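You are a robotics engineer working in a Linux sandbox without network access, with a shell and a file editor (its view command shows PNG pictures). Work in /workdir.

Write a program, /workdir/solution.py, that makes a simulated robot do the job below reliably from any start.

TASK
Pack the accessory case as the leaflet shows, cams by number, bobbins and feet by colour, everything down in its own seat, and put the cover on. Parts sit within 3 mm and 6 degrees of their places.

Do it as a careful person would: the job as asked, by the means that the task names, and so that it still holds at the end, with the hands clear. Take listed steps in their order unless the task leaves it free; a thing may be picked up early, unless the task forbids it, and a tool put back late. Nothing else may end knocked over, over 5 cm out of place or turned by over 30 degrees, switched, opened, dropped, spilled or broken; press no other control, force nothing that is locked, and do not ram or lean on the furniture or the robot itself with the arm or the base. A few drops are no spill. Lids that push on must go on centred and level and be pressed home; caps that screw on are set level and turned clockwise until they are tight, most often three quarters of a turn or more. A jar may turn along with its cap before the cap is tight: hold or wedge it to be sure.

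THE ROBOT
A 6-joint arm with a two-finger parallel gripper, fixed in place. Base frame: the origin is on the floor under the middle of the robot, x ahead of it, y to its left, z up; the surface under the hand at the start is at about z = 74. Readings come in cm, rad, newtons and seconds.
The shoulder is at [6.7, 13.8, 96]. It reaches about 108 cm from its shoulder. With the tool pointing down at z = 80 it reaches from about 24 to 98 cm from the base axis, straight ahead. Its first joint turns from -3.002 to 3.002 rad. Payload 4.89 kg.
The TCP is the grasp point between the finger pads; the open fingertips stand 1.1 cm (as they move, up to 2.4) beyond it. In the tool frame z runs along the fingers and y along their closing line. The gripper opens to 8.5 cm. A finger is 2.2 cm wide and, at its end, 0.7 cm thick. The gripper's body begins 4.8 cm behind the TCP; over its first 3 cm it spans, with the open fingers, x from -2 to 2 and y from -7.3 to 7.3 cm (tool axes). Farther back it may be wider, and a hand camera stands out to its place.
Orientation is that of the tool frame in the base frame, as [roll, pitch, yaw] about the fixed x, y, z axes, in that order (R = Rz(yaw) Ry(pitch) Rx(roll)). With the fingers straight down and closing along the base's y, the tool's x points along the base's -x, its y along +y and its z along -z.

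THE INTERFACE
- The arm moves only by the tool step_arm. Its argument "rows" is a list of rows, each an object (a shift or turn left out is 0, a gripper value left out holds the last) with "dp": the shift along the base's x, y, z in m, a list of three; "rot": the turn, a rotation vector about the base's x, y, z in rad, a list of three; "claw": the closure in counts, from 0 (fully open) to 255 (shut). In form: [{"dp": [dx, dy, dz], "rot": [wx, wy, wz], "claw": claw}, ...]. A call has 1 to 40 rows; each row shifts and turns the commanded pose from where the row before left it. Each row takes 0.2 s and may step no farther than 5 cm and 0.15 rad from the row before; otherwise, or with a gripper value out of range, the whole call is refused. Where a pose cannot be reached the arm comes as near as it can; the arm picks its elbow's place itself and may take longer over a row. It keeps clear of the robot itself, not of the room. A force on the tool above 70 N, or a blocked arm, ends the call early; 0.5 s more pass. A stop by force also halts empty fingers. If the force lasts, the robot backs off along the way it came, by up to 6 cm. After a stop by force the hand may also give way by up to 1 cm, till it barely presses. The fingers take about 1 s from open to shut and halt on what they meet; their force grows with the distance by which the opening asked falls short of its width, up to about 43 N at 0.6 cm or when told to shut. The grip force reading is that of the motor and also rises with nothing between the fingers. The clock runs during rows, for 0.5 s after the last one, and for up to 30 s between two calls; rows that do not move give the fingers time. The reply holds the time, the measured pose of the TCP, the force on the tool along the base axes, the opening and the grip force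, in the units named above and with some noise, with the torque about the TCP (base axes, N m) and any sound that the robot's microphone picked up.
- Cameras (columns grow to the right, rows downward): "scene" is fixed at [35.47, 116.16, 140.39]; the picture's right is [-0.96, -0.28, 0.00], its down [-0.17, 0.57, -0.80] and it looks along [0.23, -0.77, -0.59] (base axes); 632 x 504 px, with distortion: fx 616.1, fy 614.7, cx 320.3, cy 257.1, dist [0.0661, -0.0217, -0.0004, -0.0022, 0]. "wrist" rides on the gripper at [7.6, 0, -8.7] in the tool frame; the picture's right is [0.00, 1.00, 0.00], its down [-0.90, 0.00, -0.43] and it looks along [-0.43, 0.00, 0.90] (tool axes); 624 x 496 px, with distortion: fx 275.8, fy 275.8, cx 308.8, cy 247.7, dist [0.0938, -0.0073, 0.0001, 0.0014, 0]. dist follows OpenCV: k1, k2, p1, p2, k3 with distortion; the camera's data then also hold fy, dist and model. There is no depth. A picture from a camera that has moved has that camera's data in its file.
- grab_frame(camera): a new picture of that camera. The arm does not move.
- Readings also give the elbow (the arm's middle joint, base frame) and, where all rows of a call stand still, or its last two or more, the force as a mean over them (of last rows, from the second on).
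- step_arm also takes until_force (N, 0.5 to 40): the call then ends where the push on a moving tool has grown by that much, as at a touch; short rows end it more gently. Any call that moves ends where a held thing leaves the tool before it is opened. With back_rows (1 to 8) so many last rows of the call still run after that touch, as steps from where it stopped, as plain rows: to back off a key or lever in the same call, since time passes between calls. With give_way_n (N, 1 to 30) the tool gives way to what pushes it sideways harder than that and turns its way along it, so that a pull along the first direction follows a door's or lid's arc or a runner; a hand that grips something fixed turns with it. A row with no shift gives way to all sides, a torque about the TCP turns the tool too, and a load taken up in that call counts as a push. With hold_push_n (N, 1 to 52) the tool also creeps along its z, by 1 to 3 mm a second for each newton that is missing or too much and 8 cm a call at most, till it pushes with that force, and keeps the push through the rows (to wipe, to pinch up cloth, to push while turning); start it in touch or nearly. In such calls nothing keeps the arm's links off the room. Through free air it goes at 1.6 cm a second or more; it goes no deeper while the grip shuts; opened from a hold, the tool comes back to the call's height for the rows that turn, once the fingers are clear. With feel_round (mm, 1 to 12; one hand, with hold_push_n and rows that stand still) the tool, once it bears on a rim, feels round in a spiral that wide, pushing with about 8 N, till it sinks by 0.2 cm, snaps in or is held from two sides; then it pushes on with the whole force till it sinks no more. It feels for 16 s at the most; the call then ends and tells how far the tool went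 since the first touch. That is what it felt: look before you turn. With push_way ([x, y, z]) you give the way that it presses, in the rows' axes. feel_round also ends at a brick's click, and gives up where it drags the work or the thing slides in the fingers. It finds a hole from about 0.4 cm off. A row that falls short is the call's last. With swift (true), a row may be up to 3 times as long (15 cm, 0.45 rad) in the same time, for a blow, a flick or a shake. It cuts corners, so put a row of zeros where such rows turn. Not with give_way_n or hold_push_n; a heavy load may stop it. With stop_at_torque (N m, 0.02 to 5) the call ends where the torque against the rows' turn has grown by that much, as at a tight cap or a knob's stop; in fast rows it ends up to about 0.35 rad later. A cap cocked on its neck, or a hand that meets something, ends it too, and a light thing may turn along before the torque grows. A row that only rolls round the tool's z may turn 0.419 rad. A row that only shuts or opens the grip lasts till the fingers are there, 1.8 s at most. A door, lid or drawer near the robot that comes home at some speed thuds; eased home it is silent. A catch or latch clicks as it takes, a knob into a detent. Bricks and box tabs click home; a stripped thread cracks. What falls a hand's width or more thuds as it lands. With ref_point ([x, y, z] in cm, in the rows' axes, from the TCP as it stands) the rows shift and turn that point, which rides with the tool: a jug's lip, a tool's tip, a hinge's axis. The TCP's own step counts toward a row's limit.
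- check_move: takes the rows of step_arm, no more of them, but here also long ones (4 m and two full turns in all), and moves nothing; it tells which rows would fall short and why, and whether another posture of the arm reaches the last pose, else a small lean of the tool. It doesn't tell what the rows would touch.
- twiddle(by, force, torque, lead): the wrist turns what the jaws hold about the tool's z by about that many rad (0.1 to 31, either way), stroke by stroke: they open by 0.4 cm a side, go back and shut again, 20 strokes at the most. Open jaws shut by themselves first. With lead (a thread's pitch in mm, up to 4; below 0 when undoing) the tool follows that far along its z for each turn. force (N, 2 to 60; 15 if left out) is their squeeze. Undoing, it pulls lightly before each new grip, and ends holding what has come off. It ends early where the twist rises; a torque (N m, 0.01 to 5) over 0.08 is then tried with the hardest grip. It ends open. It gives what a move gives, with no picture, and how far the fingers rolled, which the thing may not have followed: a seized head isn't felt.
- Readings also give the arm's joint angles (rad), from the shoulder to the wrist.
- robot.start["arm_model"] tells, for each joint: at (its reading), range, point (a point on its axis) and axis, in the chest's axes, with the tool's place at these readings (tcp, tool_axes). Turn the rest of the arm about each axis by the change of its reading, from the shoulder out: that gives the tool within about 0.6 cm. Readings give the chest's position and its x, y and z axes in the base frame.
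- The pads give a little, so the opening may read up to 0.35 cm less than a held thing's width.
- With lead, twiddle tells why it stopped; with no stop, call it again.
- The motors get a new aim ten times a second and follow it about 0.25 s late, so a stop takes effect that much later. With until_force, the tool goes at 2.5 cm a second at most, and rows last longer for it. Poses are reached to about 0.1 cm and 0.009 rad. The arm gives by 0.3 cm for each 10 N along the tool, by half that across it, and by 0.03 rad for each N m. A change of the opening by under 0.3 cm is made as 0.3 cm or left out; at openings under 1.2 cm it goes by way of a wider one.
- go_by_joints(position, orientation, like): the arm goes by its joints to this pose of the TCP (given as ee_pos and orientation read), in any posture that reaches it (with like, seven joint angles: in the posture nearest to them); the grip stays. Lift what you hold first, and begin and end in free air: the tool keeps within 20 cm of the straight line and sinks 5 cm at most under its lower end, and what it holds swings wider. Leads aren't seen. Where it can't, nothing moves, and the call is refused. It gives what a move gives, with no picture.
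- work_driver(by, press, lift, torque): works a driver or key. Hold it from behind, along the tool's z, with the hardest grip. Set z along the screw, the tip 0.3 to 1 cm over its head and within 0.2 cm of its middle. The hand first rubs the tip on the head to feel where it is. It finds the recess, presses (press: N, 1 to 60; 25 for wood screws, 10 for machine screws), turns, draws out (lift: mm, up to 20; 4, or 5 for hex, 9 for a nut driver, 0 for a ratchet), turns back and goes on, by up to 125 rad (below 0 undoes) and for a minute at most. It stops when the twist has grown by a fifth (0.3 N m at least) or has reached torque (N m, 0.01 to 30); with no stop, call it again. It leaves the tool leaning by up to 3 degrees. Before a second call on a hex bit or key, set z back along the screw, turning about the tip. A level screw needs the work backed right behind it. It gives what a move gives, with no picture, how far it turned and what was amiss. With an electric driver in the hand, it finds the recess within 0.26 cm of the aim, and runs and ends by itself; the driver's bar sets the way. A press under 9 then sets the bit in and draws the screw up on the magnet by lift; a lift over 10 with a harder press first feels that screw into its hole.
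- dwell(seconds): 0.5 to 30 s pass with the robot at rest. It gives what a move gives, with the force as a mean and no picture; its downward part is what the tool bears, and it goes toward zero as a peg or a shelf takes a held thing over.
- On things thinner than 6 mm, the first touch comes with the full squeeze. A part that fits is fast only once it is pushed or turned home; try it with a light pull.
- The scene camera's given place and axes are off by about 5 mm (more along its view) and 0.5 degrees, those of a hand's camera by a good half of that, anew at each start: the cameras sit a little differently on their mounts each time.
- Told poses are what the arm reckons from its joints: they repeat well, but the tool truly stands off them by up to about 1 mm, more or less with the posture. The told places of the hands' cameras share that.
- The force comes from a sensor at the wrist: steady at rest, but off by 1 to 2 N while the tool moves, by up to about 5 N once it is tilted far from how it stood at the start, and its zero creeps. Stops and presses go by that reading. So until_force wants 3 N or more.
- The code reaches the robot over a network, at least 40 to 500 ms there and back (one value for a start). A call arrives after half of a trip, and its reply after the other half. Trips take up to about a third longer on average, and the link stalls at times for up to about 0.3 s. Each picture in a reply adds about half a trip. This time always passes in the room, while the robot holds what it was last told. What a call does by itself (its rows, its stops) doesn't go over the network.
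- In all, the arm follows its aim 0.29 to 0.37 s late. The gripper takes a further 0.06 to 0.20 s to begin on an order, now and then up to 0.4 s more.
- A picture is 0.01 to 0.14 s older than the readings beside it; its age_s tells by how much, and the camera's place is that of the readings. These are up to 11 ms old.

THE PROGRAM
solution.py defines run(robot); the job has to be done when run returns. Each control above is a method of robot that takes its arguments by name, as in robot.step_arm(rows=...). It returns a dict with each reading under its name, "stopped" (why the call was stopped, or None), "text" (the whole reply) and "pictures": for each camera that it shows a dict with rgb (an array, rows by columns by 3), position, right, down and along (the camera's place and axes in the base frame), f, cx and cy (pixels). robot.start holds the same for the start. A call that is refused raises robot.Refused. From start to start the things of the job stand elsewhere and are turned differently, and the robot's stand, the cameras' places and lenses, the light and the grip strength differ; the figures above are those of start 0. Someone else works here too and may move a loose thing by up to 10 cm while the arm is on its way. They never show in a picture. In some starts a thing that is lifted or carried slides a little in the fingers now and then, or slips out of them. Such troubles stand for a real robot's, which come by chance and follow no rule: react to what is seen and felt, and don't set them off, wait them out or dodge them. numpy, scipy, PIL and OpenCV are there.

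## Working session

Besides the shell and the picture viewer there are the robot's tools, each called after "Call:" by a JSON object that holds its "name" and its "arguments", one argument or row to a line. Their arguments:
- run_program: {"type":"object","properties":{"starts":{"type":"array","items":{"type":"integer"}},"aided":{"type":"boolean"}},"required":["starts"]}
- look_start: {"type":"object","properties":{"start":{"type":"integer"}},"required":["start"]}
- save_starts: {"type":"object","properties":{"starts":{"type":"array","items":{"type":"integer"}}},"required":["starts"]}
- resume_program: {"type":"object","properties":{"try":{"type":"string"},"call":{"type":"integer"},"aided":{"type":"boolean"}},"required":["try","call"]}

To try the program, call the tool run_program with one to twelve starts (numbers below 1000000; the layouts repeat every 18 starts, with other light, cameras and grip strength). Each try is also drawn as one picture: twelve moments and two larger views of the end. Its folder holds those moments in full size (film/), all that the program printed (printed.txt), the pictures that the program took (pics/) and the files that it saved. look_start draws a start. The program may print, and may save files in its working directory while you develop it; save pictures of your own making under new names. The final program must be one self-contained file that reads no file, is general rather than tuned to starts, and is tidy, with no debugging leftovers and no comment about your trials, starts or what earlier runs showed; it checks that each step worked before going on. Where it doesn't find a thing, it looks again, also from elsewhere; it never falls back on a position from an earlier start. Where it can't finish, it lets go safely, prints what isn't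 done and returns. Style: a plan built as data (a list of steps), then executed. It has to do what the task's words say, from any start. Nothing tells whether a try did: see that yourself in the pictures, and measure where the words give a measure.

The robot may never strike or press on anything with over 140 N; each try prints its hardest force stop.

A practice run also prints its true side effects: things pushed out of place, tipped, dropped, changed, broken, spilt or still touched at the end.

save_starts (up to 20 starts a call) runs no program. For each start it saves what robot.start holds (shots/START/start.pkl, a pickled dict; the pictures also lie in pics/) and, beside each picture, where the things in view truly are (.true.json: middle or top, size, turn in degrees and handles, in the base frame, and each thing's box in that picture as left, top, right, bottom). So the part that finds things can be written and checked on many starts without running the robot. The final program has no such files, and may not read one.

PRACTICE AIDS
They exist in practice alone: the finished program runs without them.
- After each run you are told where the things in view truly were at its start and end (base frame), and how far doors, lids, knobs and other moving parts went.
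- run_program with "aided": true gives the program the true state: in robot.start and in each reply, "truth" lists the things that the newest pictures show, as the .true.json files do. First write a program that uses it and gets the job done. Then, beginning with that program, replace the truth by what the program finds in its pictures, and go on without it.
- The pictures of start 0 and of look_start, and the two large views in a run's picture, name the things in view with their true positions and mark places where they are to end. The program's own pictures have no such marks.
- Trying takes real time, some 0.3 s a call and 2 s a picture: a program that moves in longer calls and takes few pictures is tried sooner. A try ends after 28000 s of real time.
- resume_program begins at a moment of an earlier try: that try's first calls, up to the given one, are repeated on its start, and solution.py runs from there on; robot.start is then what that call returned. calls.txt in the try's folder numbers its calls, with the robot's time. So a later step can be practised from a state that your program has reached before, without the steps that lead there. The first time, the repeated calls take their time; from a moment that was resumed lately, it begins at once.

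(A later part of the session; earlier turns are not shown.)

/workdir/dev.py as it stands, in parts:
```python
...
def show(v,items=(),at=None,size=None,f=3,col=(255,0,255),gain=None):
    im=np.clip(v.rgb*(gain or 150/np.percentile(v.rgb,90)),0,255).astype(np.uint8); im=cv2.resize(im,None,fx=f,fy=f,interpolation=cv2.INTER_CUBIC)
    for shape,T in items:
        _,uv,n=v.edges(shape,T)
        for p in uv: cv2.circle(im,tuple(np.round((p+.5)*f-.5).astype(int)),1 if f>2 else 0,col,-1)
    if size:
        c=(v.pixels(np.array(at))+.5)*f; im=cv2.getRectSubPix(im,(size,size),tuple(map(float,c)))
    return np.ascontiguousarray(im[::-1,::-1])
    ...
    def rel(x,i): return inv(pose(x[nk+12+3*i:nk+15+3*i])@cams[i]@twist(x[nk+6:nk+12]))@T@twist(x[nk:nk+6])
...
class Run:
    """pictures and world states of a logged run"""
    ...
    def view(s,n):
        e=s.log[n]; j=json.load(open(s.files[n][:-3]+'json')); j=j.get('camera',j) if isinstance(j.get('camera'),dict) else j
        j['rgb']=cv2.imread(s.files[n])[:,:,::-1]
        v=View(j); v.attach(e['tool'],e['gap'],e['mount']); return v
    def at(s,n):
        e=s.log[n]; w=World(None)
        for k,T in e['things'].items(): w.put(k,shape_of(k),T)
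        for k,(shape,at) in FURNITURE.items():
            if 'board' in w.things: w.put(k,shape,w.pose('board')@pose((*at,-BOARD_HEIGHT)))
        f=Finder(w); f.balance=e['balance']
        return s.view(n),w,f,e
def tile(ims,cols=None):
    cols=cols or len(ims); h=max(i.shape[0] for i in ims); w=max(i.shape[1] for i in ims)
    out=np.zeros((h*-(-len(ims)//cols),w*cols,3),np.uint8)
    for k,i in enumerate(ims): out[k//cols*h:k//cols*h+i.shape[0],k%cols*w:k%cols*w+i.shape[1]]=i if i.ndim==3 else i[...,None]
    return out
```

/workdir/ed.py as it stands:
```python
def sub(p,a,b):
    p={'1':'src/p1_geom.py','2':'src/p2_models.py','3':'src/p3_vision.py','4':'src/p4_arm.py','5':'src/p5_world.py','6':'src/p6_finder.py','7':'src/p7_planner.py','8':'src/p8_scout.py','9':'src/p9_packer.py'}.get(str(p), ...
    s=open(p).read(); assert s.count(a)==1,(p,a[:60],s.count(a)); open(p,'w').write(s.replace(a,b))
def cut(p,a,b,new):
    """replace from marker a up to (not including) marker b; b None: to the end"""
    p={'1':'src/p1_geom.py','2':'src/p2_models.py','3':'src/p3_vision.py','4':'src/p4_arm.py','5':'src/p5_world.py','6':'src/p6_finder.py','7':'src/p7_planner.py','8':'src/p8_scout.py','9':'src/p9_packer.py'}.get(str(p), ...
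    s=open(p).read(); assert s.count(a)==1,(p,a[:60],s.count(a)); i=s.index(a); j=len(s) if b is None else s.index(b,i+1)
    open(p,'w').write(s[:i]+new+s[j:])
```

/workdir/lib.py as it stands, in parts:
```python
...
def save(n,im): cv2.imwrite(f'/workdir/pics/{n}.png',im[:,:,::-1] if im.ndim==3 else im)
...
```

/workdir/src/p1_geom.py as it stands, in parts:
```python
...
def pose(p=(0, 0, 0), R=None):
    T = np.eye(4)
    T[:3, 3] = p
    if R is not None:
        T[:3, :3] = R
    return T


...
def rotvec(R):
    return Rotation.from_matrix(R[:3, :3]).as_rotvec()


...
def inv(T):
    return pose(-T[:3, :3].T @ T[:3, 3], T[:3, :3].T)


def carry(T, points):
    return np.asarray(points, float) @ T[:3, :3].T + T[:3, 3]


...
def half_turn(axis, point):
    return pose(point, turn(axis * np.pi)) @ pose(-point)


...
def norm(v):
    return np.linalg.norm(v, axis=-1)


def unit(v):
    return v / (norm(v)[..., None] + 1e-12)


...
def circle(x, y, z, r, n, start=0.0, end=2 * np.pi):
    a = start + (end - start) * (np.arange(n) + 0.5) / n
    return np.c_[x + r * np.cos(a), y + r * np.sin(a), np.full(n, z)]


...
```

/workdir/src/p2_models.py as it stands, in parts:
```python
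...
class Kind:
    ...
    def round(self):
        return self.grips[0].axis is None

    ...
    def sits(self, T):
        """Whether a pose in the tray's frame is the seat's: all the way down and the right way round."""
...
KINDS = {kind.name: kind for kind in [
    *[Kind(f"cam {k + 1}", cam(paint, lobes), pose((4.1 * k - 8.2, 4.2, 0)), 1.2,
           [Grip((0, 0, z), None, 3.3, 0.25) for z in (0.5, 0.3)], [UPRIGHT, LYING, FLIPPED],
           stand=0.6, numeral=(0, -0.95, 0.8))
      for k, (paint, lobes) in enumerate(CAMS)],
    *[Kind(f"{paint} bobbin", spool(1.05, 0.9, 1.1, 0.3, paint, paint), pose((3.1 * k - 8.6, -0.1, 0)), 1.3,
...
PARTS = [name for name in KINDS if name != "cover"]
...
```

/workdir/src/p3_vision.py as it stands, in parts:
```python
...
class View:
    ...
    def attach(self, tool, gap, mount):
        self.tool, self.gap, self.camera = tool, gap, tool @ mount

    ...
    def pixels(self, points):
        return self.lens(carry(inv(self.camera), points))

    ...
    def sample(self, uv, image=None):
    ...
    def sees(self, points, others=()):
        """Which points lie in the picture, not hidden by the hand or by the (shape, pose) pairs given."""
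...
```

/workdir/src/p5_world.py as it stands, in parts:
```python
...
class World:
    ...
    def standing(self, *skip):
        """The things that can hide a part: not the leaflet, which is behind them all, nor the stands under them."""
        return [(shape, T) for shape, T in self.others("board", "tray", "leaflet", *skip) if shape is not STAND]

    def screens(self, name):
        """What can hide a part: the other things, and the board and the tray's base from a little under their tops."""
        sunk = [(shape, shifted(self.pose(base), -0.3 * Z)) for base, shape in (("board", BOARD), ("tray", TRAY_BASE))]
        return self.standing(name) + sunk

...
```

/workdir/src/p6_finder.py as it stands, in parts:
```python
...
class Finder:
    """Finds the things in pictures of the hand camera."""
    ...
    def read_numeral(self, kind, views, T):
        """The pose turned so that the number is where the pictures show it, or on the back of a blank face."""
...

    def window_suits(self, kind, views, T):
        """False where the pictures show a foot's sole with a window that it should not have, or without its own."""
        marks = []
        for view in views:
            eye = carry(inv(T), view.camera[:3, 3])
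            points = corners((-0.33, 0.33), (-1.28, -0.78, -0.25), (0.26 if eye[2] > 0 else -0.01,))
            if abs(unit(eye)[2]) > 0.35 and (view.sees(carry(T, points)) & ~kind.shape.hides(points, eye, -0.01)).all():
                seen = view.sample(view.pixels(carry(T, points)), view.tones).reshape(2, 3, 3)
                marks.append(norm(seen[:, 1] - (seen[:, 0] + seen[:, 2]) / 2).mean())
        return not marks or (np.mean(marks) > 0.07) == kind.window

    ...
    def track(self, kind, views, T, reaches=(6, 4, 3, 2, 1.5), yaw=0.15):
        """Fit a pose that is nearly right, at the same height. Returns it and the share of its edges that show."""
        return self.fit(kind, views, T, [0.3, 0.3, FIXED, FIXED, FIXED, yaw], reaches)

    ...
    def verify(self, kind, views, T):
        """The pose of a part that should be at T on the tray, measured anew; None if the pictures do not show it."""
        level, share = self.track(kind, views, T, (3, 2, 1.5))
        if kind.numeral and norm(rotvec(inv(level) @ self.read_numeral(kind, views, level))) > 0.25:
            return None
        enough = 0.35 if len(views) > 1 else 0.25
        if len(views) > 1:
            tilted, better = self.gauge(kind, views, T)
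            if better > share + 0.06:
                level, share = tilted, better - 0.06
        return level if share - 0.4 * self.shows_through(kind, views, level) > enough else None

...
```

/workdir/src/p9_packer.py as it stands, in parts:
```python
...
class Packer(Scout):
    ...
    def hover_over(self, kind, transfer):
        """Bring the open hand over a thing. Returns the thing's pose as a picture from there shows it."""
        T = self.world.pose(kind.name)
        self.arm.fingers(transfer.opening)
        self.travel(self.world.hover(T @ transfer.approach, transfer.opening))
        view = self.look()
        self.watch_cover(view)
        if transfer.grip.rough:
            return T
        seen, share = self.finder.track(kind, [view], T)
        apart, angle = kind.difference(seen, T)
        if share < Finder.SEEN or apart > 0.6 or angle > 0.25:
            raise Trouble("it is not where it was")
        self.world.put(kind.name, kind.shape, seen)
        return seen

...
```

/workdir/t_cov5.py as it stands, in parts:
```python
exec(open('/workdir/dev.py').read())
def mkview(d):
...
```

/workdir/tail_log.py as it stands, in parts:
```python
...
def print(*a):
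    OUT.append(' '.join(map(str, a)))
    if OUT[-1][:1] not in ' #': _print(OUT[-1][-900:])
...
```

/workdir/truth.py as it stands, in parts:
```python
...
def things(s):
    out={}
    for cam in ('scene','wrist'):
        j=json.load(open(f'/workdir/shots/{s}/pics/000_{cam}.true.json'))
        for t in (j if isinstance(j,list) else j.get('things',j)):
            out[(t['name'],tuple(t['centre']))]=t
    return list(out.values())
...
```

View /workdir/pics/o.png

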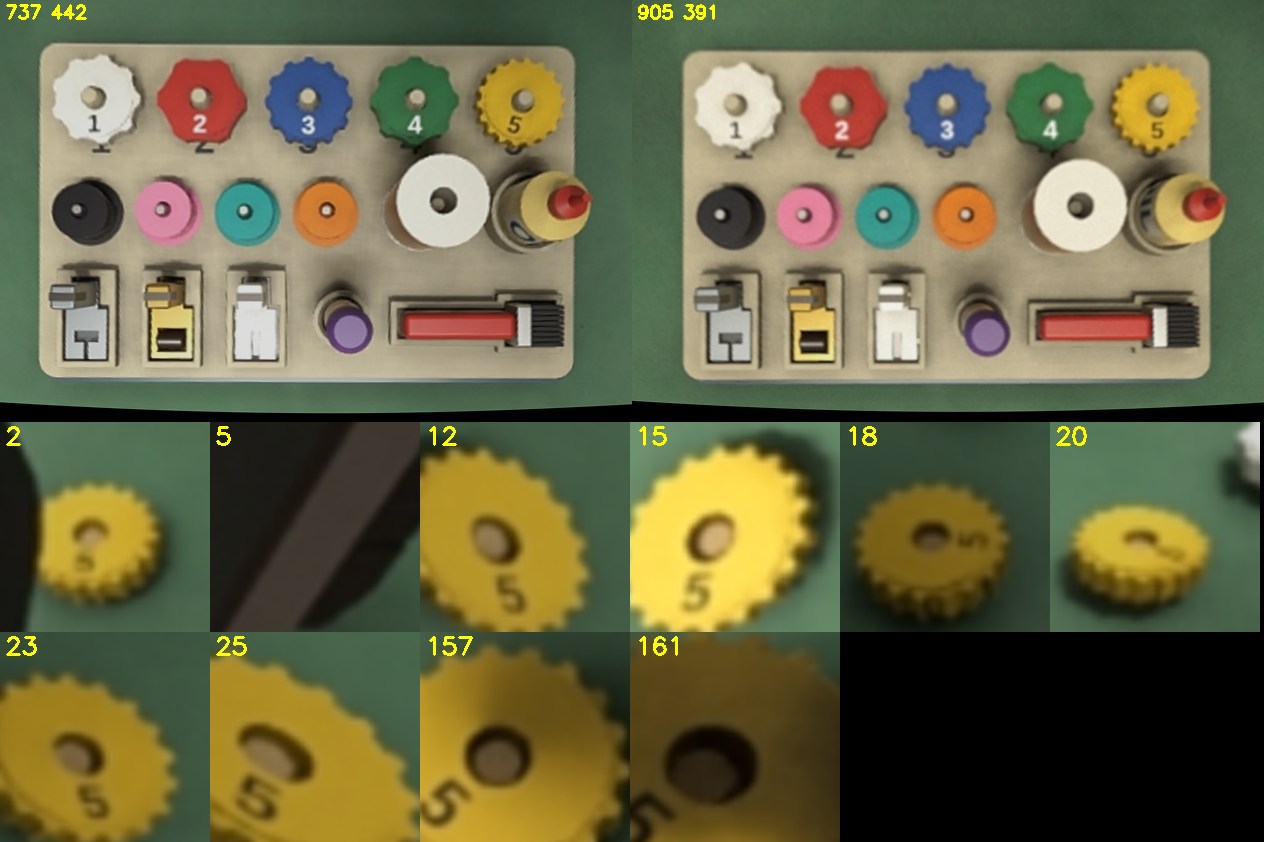

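```bash
cd /workdir; export OMP_NUM_THREADS=1 OPENBLAS_NUM_THREADS=1; python - <<'E'
from ed import *
sub(6,'''        if kind.numeral and norm(rotvec(inv(level) @ self.read_numeral(kind, views, level))) > 0.25:
            return None
''','''        if not self.numeral_suits(kind, views, level):
            return None
''')
sub(6,'''    def window_suits(self''','''    def numeral_suits(self, kind, views, T):
        """False where the pictures show that a cam is turned otherwise than T has it, or has the other face up."""
        return kind.numeral is None or norm(rotvec(inv(T) @ self.read_numeral(kind, views, T))) < 0.25

    def window_suits(self''')
sub(9,'''        if share < Finder.SEEN or apart > 0.6 or angle > 0.25:
''','''        if share < Finder.SEEN or apart > 0.6 or angle > 0.25 or not self.finder.numeral_suits(kind, [view], seen):
''')
E
cat > t_num3.py <<'E'
exec(open('/workdir/dev.py').read())
tot=Counter(); ims=[]
for d in sorted(glob.glob('runs/02[3-8]_*/log.pkl'))[int(sys.argv[1])::2]:
    name=d.split('/')[1]
    try: r=Run(name)
    except Exception as e: continue
    ns=list(r.log)
    for i,n in enumerate(ns[:-1]):
        e=r.log[n]; e2=r.log[ns[i+1]]
        for k in PARTS[:5]:
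            if k not in e['things'] or 'tray' not in e['things']: continue
            K=KINDS[k]; T=e['things'][k]; m=carry(T,K.shape.middle); rel=e['tool'][:3,3]-m
            hover=norm(rel[:2])<2.5 and 3<rel[2]<11 and norm((e2['tool']-e['tool'])[:2,3])<.6 and e2['tool'][2,3]<e['tool'][2,3]-2 and e2['gap']<e['gap']-.3
            seat=norm(rel[:2])<1.5 and 3<rel[2]<11 and K.sits(inv(e['things']['tray'])@T) and 3.3<e['gap']<4.6 and not hover
            if not (hover or seat): continue
            v,w,f,_=r.at(n); S,sh=f.track(K,[v],T)
            if sh<.4: continue
            R=f.read_numeral(K,[v],S); a=np.degrees(norm(rotvec(inv(S)@R))); state='seat' if seat else 'up' if T[2,2]>.9 else 'down' if T[2,2]<-.9 else 'edge'
            tot[state,a>14.3]+=1
            if a>8:
                print(name,n,k,state,round(a),round(sh,2),flush=True)
                im=show(v,at=m,size=300,f=4); cv2.putText(im,f'{name[4:]} {n} {state} {a:.0f}',(3,18),0,.55,(255,255,0),2)
                for P,c in ((S,(255,0,255)),(R,(0,255,255))):
                    uv=(v.pixels(carry(P,np.array(K.numeral)))-v.pixels(m))*4; cv2.circle(im,tuple((150-uv).round().astype(int).tolist()),4,c,1)
                ims.append(im)
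print(tot)
if ims: lib.save('o'+sys.argv[1],tile(ims[:12],6))
E
python t_num3.py 0 & python t_num3.py 1; wait
```

```text
023_start5 241 cam 4 down 180 0.7
023_start9 548 cam 5 up 62 0.77
023_start9 1108 cam 2 down 180 0.79
025_start11 70 cam 1 up 112 0.99
026_start181 126 cam 5 down 180 0.8
025_start16 106 cam 2 edge 123 0.68
026_start187 159 cam 5 edge 180 0.61
026_start189 471 cam 4 seat 27 0.46
026_start188 103 cam 3 up 118 0.81
027_start192 438 cam 5 seat 103 0.72
027_start204 127 cam 5 edge 180 0.63
Counter({('up', np.False_): 163, ('seat', np.False_): 123, ('edge', np.False_): 16, ('down', np.False_): 8, ('up', np.True_): 2, ('down', np.True_): 2, ('edge', np.True_): 2, ('seat', np.True_): 1})
Counter({('up', np.False_): 193, ('seat', np.False_): 128, ('edge', np.False_): 10, ('down', np.False_): 5, ('down', np.True_): 1, ('edge', np.True_): 1, ('up', np.True_): 1, ('seat', np.True_): 1})
```

```bash
cd /workdir; python - <<'E'
from PIL import Image
import numpy as np
a,b=[np.array(Image.open(f'pics/o{k}.png')) for k in (0,1)]
Image.fromarray(np.vstack([a,b])).save('pics/o.png')
E
```

```text
(no output)
```

View /workdir/pics/o.png

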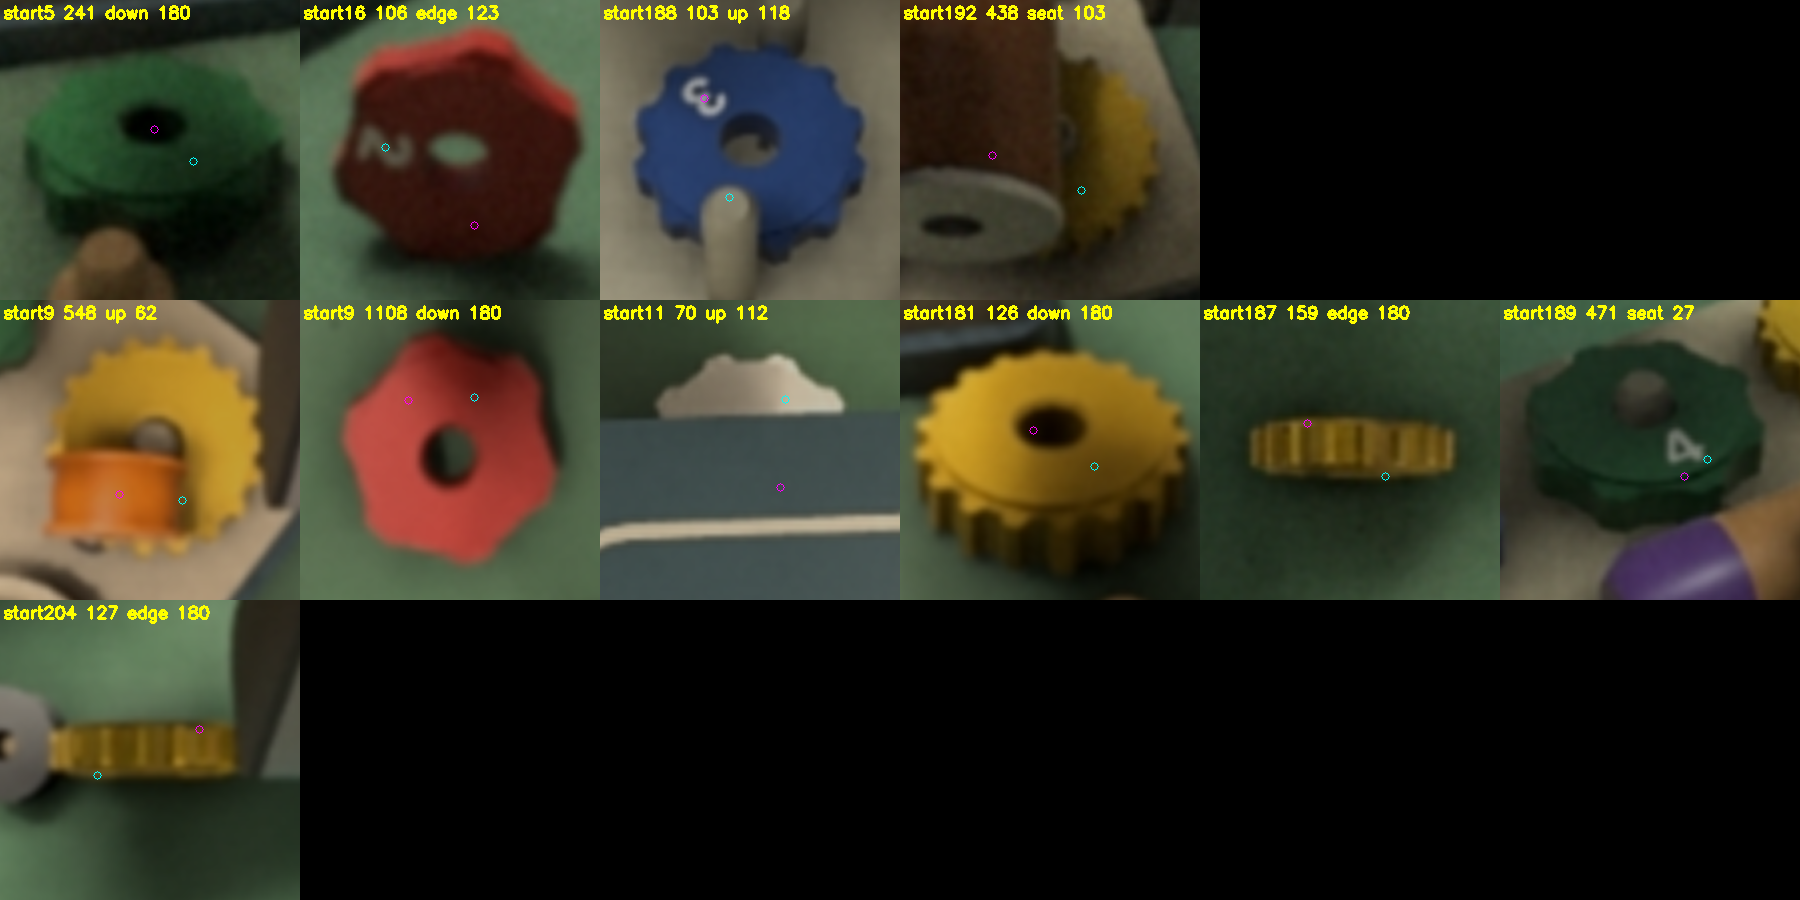

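```bash
cd /workdir; export OMP_NUM_THREADS=1 OPENBLAS_NUM_THREADS=1; cat > t_num4.py <<'E'
exec(open('/workdir/dev.py').read())
rng=np.random.default_rng(0); rows=[]
for d in sorted(glob.glob('runs/02[3-8]_*/log.pkl'))[int(sys.argv[1])::2]:
    name=d.split('/')[1]; r=Run(name); ns=list(r.log)
    first=next((n for n in ns if all(k in r.log[n]['things'] for k in PARTS[:5])),None)
    if first is None: continue
    for i,n in enumerate(ns[:-1]):
        early=i<11
        e=r.log[first if early else ns[i+1]]
        down=any(k in e['things'] and e['things'][k][2,2]<-.9 for k in PARTS[:5])
        if not(early and rng.random()<.5 or down or rng.random()<.07): continue
        _,w,f,_=r.at(e['n']); v=r.view(n); v.attach(v.tool,v.gap,e['mount'])
        for k in PARTS[:5]:
            if k not in w.things: continue
            K=KINDS[k]; T=w.pose(k); up=T[2,2]>0
            if abs(T[2,2])<.9 or (down and up): continue
            face=T if up else T@half_turn(X,K.shape.middle); to=v.camera[:3,3]-face[:3,3]
            if unit(to)@face[:3,2]<.3 or norm(to)>38 or not v.sees(face[None,:3,3]+Z*.8,w.standing(k))[0]: continue
            S,sh=f.track(K,[v],face,(3,2,1.5))
            if sh<.55: continue
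            rings=np.array([carry(S,circle(0,0,.8,.95+.1*j,72)) for j in range(-2,3)])
            seen=v.sees(rings.reshape(-1,3),w.screens(k)+[w.things['tray']]).reshape(5,72)
            if seen.mean()<.7: continue
            rows.append(dict(name=name,n=n,k=k,up=up,dist=norm(to),seen=seen,rgb=v.sample(v.pixels(rings)),early=early))
pickle.dump(rows,open(f'/tmp/ink{sys.argv[1]}.pkl','wb')); print(len(rows),sum(not r['up'] for r in rows))
E
time (python t_num4.py 0 & python t_num4.py 1; wait); grep -n "^def circle" -A4 src/p1_geom.py
```

```text
687 12
721 78
96:def circle(x, y, z, r, n, start=0.0, end=2 * np.pi):
97-    a = start + (end - start) * (np.arange(n) + 0.5) / n
98-    return np.c_[x + r * np.cos(a), y + r * np.sin(a), np.full(n, z)]
99-
100-
real	0m37.016s
user	1m4.109s
sys	0m1.602s
```

```bash
cd /workdir && ls && cat src/p6_finder.py
```

```text
base.py
bench.pkl
cases.pkl
dev.py
e1.py
ed.py
final_candidate_1.py
final_candidate_2.py
final_candidate_3.py
final_candidate_4.py
found.pkl
lib.py
m2.py
m3.py
m_tray.py
measure.py
mk
pics
runs
sec
shots
solution.py
src
src_bak_0230
src_bak_0400
src_bak_2030
src_bak_2045
src_bak_2220
src_bak_2350
src_old1
src_old2
start0
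stub_measure.py
t1.py
t_bench.py
t_blk.py
t_c.py
t_cases.py
t_chain.py
t_cov.py
t_cov2.py
t_cov3.py
t_cov4.py
t_cov5.py
t_cov6.py
t_dbg.py
t_end.py
t_ev.py
t_find.py
t_num.py
t_num2.py
t_num3.py
t_num4.py
t_o.py
t_o2.py
t_p.py
t_plan.py
t_plan2.py
t_q.py
t_rand.py
t_rough.py
t_route.py
t_show.py
t_slot.py
t_st.py
t_v.py
t_ver.py
t_ver2.py
t_way.py
t_x.py
t_y.py
tail_a.py
tail_b.py
tail_c.py
tail_d.py
tail_e.py
tail_f.py
tail_g.py
tail_log.py
tail_z.py
tray5.pkl
truth.py


# --------------------------------------------------------------------------------- finding things

def likeness(seen, paint, hue=0.17, light=0.4):
    """How well tones suit a paint that may lie in shade or be paled by glare (0 to 1)."""
    own = tones(PAINTS[paint])
    share = np.clip(seen[..., :2] @ own[:2] / (own[:2] @ own[:2] + 1e-3), 0.65, 1.1)
    brighter = (seen[..., 2] - own[2]) / 0.6
    gleam = light * (1.3 if paint in GLEAMING else 0.5)
    return np.exp(-0.5 * (norm(seen[..., :2] - share[..., None] * own[:2]) / hue) ** 2
                  - 0.5 * ((brighter - np.clip(brighter, -light, gleam)) / 0.3) ** 2)


def about_middle(kind, T, x):
    """The pose T, shifted by x[:3] and turned by x[3:6] about the thing's middle."""
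    middle = carry(T, kind.shape.middle)
    return pose(middle + x[:3], turn(x[3:6])) @ shifted(T, -middle)


class Finder:
    """Finds the things in pictures of the hand camera."""

    SURE, FAIR, LIKELY = 0.5, 0.42, 0.33
    SEEN, BLANK = 0.4, 0.025

    def __init__(self, world):
        self.world = world
        self.balance = np.ones(3)

    def set_balance(self, views):
        """Take the colour cast from the tray's plate."""
        bare = carry(self.world.pose("tray"), corners(np.arange(-10, 10, 0.5), (-2.0, 1.7, 5.8), (0,)))
        seen = np.vstack([view.sample(view.pixels(bare[view.sees(bare)])) for view in views])
        self.balance = np.array(PAINTS["plate"]) / np.median(seen, 0)

    def study(self, view):
        """Note the picture's tones under even light, and how unlike the floor around it each pixel is."""
        if view.tones is not None:
            return
        seen = tones(view.rgb * self.balance)
        size = seen.shape[1::-1]
        small = cv2.resize(seen, None, fx=0.25, fy=0.25, interpolation=cv2.INTER_AREA)
        mat = view.area(self.world.pose("board"), 15.0, 39.5, (0,))
        board = view.area(self.world.pose("board"), 15.6, 40.1, (-BOARD_HEIGHT, 0))
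        plate, inner = (view.area(self.world.pose("tray"), a, a - 4, (0,)) for a in (10.7, 10.2))
        floors = (("wood", ~mat), ("mat", board & ~inner), ("plate", plate))
        distance, light = np.full(seen.shape[:2], 9, np.float32), np.zeros(seen.shape[:2], np.float32)
        for paint, mask in floors:
            own = tones(PAINTS[paint])
            floor, scale = np.zeros_like(small) + own, np.array([0.1, 0.1, 0.5])
            inside = cv2.resize(mask.astype(np.float32), small.shape[1::-1], interpolation=cv2.INTER_AREA)
            for _ in range(3):
                weight = (inside * np.exp(-0.5 * norm((small - floor) / scale) ** 2))[..., None].astype(np.float32)
                floor = ((cv2.GaussianBlur(weight * small, (0, 0), 4) + 1e-3 * own)
                         / (cv2.GaussianBlur(weight, (0, 0), 4)[..., None] + 1e-3))
                scale = np.array([0.06, 0.06, 0.2])
            floor = cv2.resize(floor, size)
            off = seen - floor
            here = np.hypot(norm(off[..., :2]) / 0.11, off[..., 2] / np.where(off[..., 2] < 0, 0.42, 0.25))
            distance[mask] = np.minimum(distance, here)[mask]
            light[mask] = np.clip(floor[..., 2] - own[2], -0.45, 0.2)[mask]
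        view.tones = seen - light[..., None] * Z.astype(np.float32)
        view.unusual = distance ** 4 / (distance ** 4 + 1)
        rim = board & ~mat
        view.unusual[rim] *= 1 - 0.7 * likeness(view.tones[rim], "wood", 0.2, 1.2)

    def known_paints(self, view, name):
        """For each paint, the pixels that show a known thing of it, other than the one named; None is any paint."""
        masks = defaultdict(lambda: np.zeros(view.rgb.shape[:2], np.uint8))
        for value, solid in zip((1, 0), TRAY_BASE.solids):
            view.shade(masks[None], carry(self.world.pose("tray"), solid.points), value)
        hand = (hand_shape(view.gap, False), view.tool)
        for shape, T in self.world.others(name, "board", "leaflet", "cover") + [hand]:
            for solid in shape.solids:
                if solid.paint not in ("plate", "case"):
                    view.shade(masks[solid.paint], carry(T, solid.skin), 1)
        for skin, _, _ in (self.world.skins[tall] for tall in ("leaflet", "cover") if tall in self.world.skins):
            view.shade(masks[None], skin[skin[:, 2] > self.world.pose("board")[2, 3] + 2.5], 1)
            for paint in ("grey", "case"):
                view.shade(masks[paint], skin, 1)
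        return {paint: cv2.dilate(mask, np.ones((7, 7))) > 0 for paint, mask in masks.items()}

    def study_for(self, kind, view):
        """Note which pixels are free to show the kind, and which are strange: unlike the floor and the known things."""
        self.study(view)
        if view.studied_for == (kind, self.world.changes):
            return
        masks = self.known_paints(view, kind.name)
        view.studied_for, view.free, view.strange = (kind, self.world.changes), ~masks.pop(None), view.unusual.copy()
        for known, mask in masks.items():
            seen = view.tones[mask & view.free]
            like = np.max([likeness(seen, paint, 0.22, 0.8) for paint in kind.shape.paints], 0)
            explained = np.minimum(1, 1.4 * likeness(seen, known, 0.22, 1.5) / (like + 0.02))
            view.strange[mask & view.free] *= 1 - explained ** 2

    def evidence(self, kind, view):
        """For each of the kind's paints: up to 1 where a pixel shows it, down to -1 where it shows an unlike floor."""
        self.study_for(kind, view)
        maps, empty = [], 1 - 0.6 * view.unusual - 0.4 * view.strange
        for paint in kind.shape.paints:
            like = likeness(view.tones, paint, 0.22, 0.8)
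            maps.append(view.free * (view.strange * (1.2 * like - 0.2) - empty * (1 - 0.85 * like ** 2)))
        return np.stack(maps, -1).astype(np.float32)

    def new_edges(self, kind, view):
        """Above zero near the edges on the tray that no known thing accounts for; colours tell little there."""
        slope = np.hypot(*(norm(np.gradient(view.rgb, axis=axis)) for axis in (0, 1))) / (norm(view.rgb) + 30)
        new = view.area(self.world.pose("tray"), 10.6, 6.6, (0, 2)).astype(np.float32)
        for shape, T in self.world.others(kind.name, "board", *FURNITURE):
            u, v = view.edges(shape, T)[1].round().astype(int).T
            new[v, u] = 0
        return cv2.GaussianBlur(cv2.erode(new, np.ones((5, 5))) * (4 * clarity(slope) - 0.8), (0, 0), 1.5)

    def spots(self, kind, evidence):
        """Places where the kind's colours show, the strongest first; a colour that the floor has counts little."""
        found, board = [], self.world.pose("board")
        for view, maps in evidence.items():
            size = 0.45 * kind.shape.radius * view.focal[0] / (view.camera[2, 3] - board[2, 3])
            shown = np.atleast_3d(cv2.GaussianBlur(np.maximum(maps, 0), (0, 0), size))
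            against = np.atleast_3d(cv2.blur(np.maximum(-maps, 0), (int(8 * size),) * 2))
            weights = list(kind.shape.paints.values()) * (against + 0.1) ** 2
            strength = np.exp(np.average(np.log(shown + 0.005), -1, weights))
            peaks = (strength == ndimage.maximum_filter(strength, 15)) & (strength > 0.025)
            for v, u in np.argwhere(peaks):
                ray = view.ray((u, v))
                for lift in (TRAY_HEIGHT + 0.5, 0):
                    reach = (board[2, 3] + lift + 0.7 * kind.shape.middle[2] - view.camera[2, 3]) / min(ray[2], -0.01)
                    spot = view.camera[:3, 3] + reach * ray
                    if self.world.over_tray(spot, 0):
                        break
                x, y, _ = carry(inv(board), spot)
                if reach < 55 and -50 < x < 32 and abs(y) < 60:
                    found.append((strength[v, u], spot))
        return [spot for _, spot in sorted(found, key=lambda item: -item[0])]

    def witnesses(self, kind, views, point):
        """The pictures that show a place best."""
        around = point + 0.6 * kind.shape.radius * np.array([X, -X, Y, -Y, 0 * Z, 0.5 * Z])
        others = self.world.standing(kind.name)
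        worth = [view.sees(around, others).mean() ** 3 * 30 / norm(point - view.camera[:3, 3]) for view in views]
        return [views[k] for k in np.argsort(worth)[::-1][:3] if worth[k] > 0.3 * max(worth) > 0.02]

    def attitudes(self, kind, anyhow):
        """Poses with the middle over the origin: at rest on the floor or, with anyhow, turned every way."""
        if anyhow:
            k = np.arange(60)
            height = 1 - (k + 0.5) / 30
            radius = np.sqrt(1 - height ** 2)
            downs = np.c_[radius * np.cos(2.4 * k), radius * np.sin(2.4 * k), height]
            if kind.round:
                downs = [(0, np.sin(a), -np.cos(a)) for a in np.arange(0, 3.0 if kind.flip is None else 1.6, 0.26)]
        for rest in kind.rests(downs if anyhow else kind.downs):
            count = 1 if kind.round and abs(rest[2, 2]) > 0.99 else 16 if anyhow else 24
            for yaw in np.arange(count) * 2 * np.pi / count:
                yield pose(R=turn(Z * yaw)) @ rest

    def levels(self, kind, point, radius):
        """The heights at which the kind can rest about a point."""
        levels = self.world.floors(point, radius)
        return levels + [self.world.pose("board")[2, 3] + kind.stand] * (kind.stand > 0)

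    def guesses(self, kind, evidence, views, spot, anyhow):
        """The poses near a spot whose outlines cover the kind's colours best."""
        shape, half = kind.shape, 22
        cell = shape.radius / (half - 2)
        steps = np.arange(-19, 20) * 1.5 * cell
        levels = self.levels(kind, spot, 3)
        on_tray = len(views) > 1 and self.world.over_tray(spot, 1)
        if anyhow or on_tray:
            levels = min(levels) + np.arange(0, 3.7, 0.3)
        places = corners(spot[0] + steps, spot[1] + steps, levels)
        frames = []
        for view in views:
            along = unit(spot - view.camera[:3, 3])
            right = unit(np.cross(view.camera[:3, 1], along))
            back = inv(pose(view.camera[:3, 3], np.c_[right, np.cross(along, right), along]))
            depth = norm(spot - view.camera[:3, 3])
            across = np.arange(-3 * half, 3 * half + 1) * cell
            uv = view.pixels(carry(inv(back), np.stack(np.broadcast_arrays(across, across[:, None], depth), -1)))
            maps = np.dstack([evidence[view]] + ([self.new_edges(kind, view)] if on_tray else []))
            patch = view.sample(uv, maps) * view.inside(uv)[..., None]
            frames.append((patch.astype(np.float32), back, depth / cell))

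        def flat(points, back, focal):
            points = carry(back, points)
            return points[:, :2] / points[:, 2:] * focal

        found, lookups, colours = [], {}, list(shape.paints)
        for attitude in self.attitudes(kind, anyhow):
            height = round(carry(attitude, shape.middle)[2], 1)
            T, total = shifted(attitude, spot - Z * height), 0
            for k, (patch, back, focal) in enumerate(frames):
                look = np.zeros((2 * half + 1, 2 * half + 1, len(colours)), np.float32)
                for solid in sorted(shape.solids, key=lambda solid: -carry(back @ T, solid.middle)[2]):
                    fill(look, flat(solid.points, back @ T, focal) + half,
                         [float(paint == solid.paint) for paint in colours])
                if on_tray:
                    look = np.dstack([look, cv2.morphologyEx(look.max(-1), cv2.MORPH_GRADIENT, np.ones((3, 3)))])
                if (k, height) not in lookups:
                    at = np.clip(flat(places + Z * height, back, focal).round() + 2 * half, 0, 4 * half).astype(int)
                    lookups[k, height] = at[:, 1] * (4 * half + 1) + at[:, 0]
                total = total + cv2.matchTemplate(patch, look, cv2.TM_CCORR).ravel()[lookups[k, height]]
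            found.append((total.max(), shifted(attitude, places[total.argmax()])))
        best = []
        for worth, T in sorted(found, key=lambda item: -item[0]):
            if worth <= 0 and not on_tray or len(best) == (8 if anyhow else 5):
                break
            if all(kind.difference(T, other)[1] > 0.45 for other in best):
                best.append(T)
        return best

    def fit(self, kind, views, T, spread, reaches):
        sightings = [Sighting(view, kind.shape, lambda x, view=view: (view.camera, about_middle(kind, T, x)),
                              self.world.screens(kind.name)) for view in views]
        x, share, count = fit_edges(sightings, spread, reaches)
        return about_middle(kind, T, x), share * min(1, count / (25 * len(views)))

    def outline(self, kind, view, T):
        """A picture of the thing at this pose that holds the numbers of its paints, from 1."""
        self.study(view)
        label = np.zeros(view.rgb.shape[:2], np.uint8)
        for solid in sorted(kind.shape.solids, key=lambda solid: -norm(carry(T, solid.middle) - view.camera[:3, 3])):
            view.shade(label, carry(T, solid.points), list(kind.shape.paints).index(solid.paint) + 1)
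        return label

    def contrast(self, kind, views, T):
        """How much more unlike the floor the pictures are inside the thing's outline than just outside it."""
        marks = []
        for view in views:
            self.study_for(kind, view)
            label, free = self.outline(kind, view, T), view.free
            inside = np.minimum(label, 1)
            around = (cv2.dilate(inside, np.ones((13, 13))) - cv2.dilate(inside, np.ones((5, 5)))) > 0
            if (inside * free).sum() > 10 and around.any():
                floor = np.median(view.tones[around], 0)
                telling = np.array([0] + [1.1 - likeness(floor, paint, 0.22, 0.8) for paint in kind.shape.paints])
                marks.append(np.average(view.strange, weights=telling[label] * free)
                             - (view.strange * free)[around].mean())
        return max(0.0, np.mean(marks)) if marks else 0.0

    def colour(self, kind, views, T):
        """How well the colours inside the thing's outline suit its paints (0 to 1)."""
        marks = []
        for view in views:
            label = self.outline(kind, view, T)
            for solid in hand_shape(view.gap, False).solids:
                view.shade(label, carry(view.tool, solid.points), 0)
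            mark = count = 0
            for k, paint in enumerate(kind.shape.paints):
                seen = view.tones[cv2.erode((label == k + 1).astype(np.uint8), np.ones((3, 3))) > 0]
                if len(seen) > 8:
                    lit = seen[np.argsort(seen[:, 2])[len(seen) * 4 // 10:len(seen) * 9 // 10]].mean(0)
                    mark, count = mark + len(seen) ** 0.5 * likeness(lit, paint), count + len(seen) ** 0.5
            if count:
                marks.append(mark / count)
        return (max(marks) + np.mean(marks)) / 2 if marks else 0.0

    def read_numeral(self, kind, views, T):
        """The pose turned so that the number is where the pictures show it, or on the back of a blank face."""
        x, y, z = kind.numeral
        screens, readings = self.world.screens(kind.name) + [self.world.things["tray"]], []
        for face in (T, T @ half_turn(X, kind.shape.middle)):
            rings = np.array([carry(face, circle(0, 0, z, np.hypot(x, y) + 0.1 * k, 72)) for k in range(-2, 3)])
            inks, shown = [np.zeros(72)], np.zeros((5, 72), bool)
            for view in views:
                if unit(view.camera[:3, 3] - face[:3, 3]) @ face[:3, 2] > 0.3:
                    seen = view.sees(rings.reshape(-1, 3), screens).reshape(5, 72)
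                    light = np.log(view.sample(view.pixels(rings))[..., 1] + 12)
                    ink = abs(light - ndimage.median_filter(light, (1, 23), mode="wrap")) - 0.05
                    inks.append(ndimage.gaussian_filter1d((seen * ink.clip(0, 0.5)).mean(0), 3, mode="wrap"))
                    shown |= seen
            if np.max(inks) > self.BLANK:
                face = face @ pose(R=turn(Z * ((np.sum(inks, 0).argmax() + 0.5) * np.pi / 36 - np.arctan2(y, x))))
            unseen = (self.BLANK + 0.005 * face[2, 2]) * (shown.mean() < 0.96)
            readings.append((max(unseen, np.max(inks)), face))
        return max(readings, key=lambda reading: reading[0])[1]

    def numeral_suits(self, kind, views, T):
        """False where the pictures show that a cam is turned otherwise than T has it, or has the other face up."""
        return kind.numeral is None or norm(rotvec(inv(T) @ self.read_numeral(kind, views, T))) < 0.25

    def window_suits(self, kind, views, T):
        """False where the pictures show a foot's sole with a window that it should not have, or without its own."""
        marks = []
        for view in views:
            eye = carry(inv(T), view.camera[:3, 3])
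            points = corners((-0.33, 0.33), (-1.28, -0.78, -0.25), (0.26 if eye[2] > 0 else -0.01,))
            if abs(unit(eye)[2]) > 0.35 and (view.sees(carry(T, points)) & ~kind.shape.hides(points, eye, -0.01)).all():
                seen = view.sample(view.pixels(carry(T, points)), view.tones).reshape(2, 3, 3)
                marks.append(norm(seen[:, 1] - (seen[:, 0] + seen[:, 2]) / 2).mean())
        return not marks or (np.mean(marks) > 0.07) == kind.window

    def agreement(self, kind, views, T, share):
        """How well a pose agrees with the pictures (0 to 1), given the share of its edges that they show."""
        on_tray = self.world.over_tray(carry(T, kind.shape.middle), 0.5)
        colour = self.colour(kind, views, T)
        score = (share * colour * (share if on_tray else self.contrast(kind, views, T))) ** 0.5 * share ** 0.25
        return score * (1 if on_tray or kind.window is None or self.window_suits(kind, views, T) else 0.5)

    def track(self, kind, views, T, reaches=(6, 4, 3, 2, 1.5), yaw=0.15):
        """Fit a pose that is nearly right, at the same height. Returns it and the share of its edges that show."""
        return self.fit(kind, views, T, [0.3, 0.3, FIXED, FIXED, FIXED, yaw], reaches)

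    def gauge(self, kind, views, T):
        """As track, but the height and the tilt are measured too."""
        return self.fit(kind, views, T, [0.3, 0.3, 0.3, 0.2, 0.2, 0.15], (4, 3, 3, 2, 1.5))

    def shows_through(self, kind, views, T):
        """The share of the tray's edges behind a thing at this pose that the pictures show all the same."""
        tray, marks = self.world.pose("tray"), []
        for view in views:
            points, uv, normals = view.edges(TRAY, tray, self.world.standing(kind.name))
            behind = kind.shape.hides(carry(inv(T) @ tray, points), carry(inv(T), view.camera[:3, 3]), -0.12)
            miss, clear = view.nearest_edges(uv[behind], normals[behind], 1.5)
            marks += list(clear * np.exp(-(miss / 1.3) ** 2))
        return np.mean(marks) if marks else 0.4

    def verify(self, kind, views, T):
        """The pose of a part that should be at T on the tray, measured anew; None if the pictures do not show it."""
        level, share = self.track(kind, views, T, (3, 2, 1.5))
        if not self.numeral_suits(kind, views, level):
            return None
        enough = 0.35 if len(views) > 1 else 0.25
        if len(views) > 1:
            tilted, better = self.gauge(kind, views, T)
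            if better > share + 0.06:
                level, share = tilted, better - 0.06
        return level if share - 0.4 * self.shows_through(kind, views, level) > enough else None

    def refine(self, kind, views, T, anyhow=False):
        """Fit a rough pose to the pictures. Returns it and its agreement."""
        anyhow |= len(views) > 1 and self.world.over_tray(carry(T, kind.shape.middle), 0)
        tilt = 0.3 if anyhow else FIXED
        T, share = self.fit(kind, views, T, [0.5, 0.5, 0.4 if len(views) > 1 else FIXED, tilt, tilt, 0.3], (5, 4, 3, 2))
        if kind.numeral:
            T = self.read_numeral(kind, views, T)
        bottom = carry(T, kind.shape.vertices)[:, 2].min()
        levels = self.levels(kind, carry(T, kind.shape.middle), 1)
        level = min(levels, key=lambda level: abs(level - bottom))
        resting = abs(level - bottom) < 0.3 and not anyhow
        T = shifted(T, Z * (level - bottom) * resting)
        T, share = self.fit(kind, views, T, [0.3, 0.3, FIXED if resting else 0.2, tilt, tilt, 0.2], (3, 2, 1.5))
        sunk = min(levels) - carry(T, kind.shape.vertices)[:, 2].min()
        return T, self.agreement(kind, views, T, share) * (1 if resting else np.interp(sunk, (0.3, 1.2), (0.9, 0.6)))

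    def polish(self, kind, views, T, score):
        """Fit anew from poses round about T, and keep what agrees best."""
        for step in np.random.default_rng(0).normal(0, 0.22, (14, 6)):
            T, score = max((T, score), self.refine(kind, views, about_middle(kind, T, step), True), key=agreement_of)
        return T, score

    def findings(self, kind, views, near, anyhow):
        """The likeliest places, or those near a point, each with the best pose there and its agreement."""
        evidence = {view: self.evidence(kind, view) for view in views}
        spots, tried = self.spots(kind, evidence), []
        if near is not None:
            spots = [spot for spot in spots if norm((spot - near)[:2]) < 4] + [near]
        for spot in spots:
            if len(tried) < (4 if anyhow else 10) and all(norm(spot - other) > kind.shape.radius for other in tried):
                tried.append(spot)
                witnesses = self.witnesses(kind, views, spot)
                guesses = self.guesses(kind, evidence, witnesses, spot, anyhow) if witnesses else []
                if guesses:
                    yield max((self.refine(kind, witnesses, T, anyhow) for T in guesses), key=agreement_of)

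    def search(self, kind, views, near=None, anyhow=False):
        """The kind's likeliest pose in the pictures, and how well it agrees with them."""
        best = (None, 0.0)
        for number, found in enumerate(self.findings(kind, views, near, anyhow)):
            best = max(best, found, key=agreement_of)
            if best[1] > self.SURE and number > 0:
                break
        return best

    def leads(self, kind, views):
        """The places that are worth a closer look, the best first; the one with the strongest colours always is."""
        found = [(max(score, 0.21 * (number == 0)), carry(T, kind.shape.middle))
                 for number, (T, score) in enumerate(self.findings(kind, views, None, False))]
        return [point for score, point in sorted(found, key=lambda item: -item[0])[:3] if score > 0.2]

    def is_bare(self, view, points, known):
        """Whether a picture shows nothing at some points of the floor but the floor and the (shape, pose) pairs."""
        self.study(view)
        strange = points[view.sample(view.pixels(points), view.unusual) > 0.5]
        return view.sees(points).all() and view.sees(strange, known).sum() < 2
```

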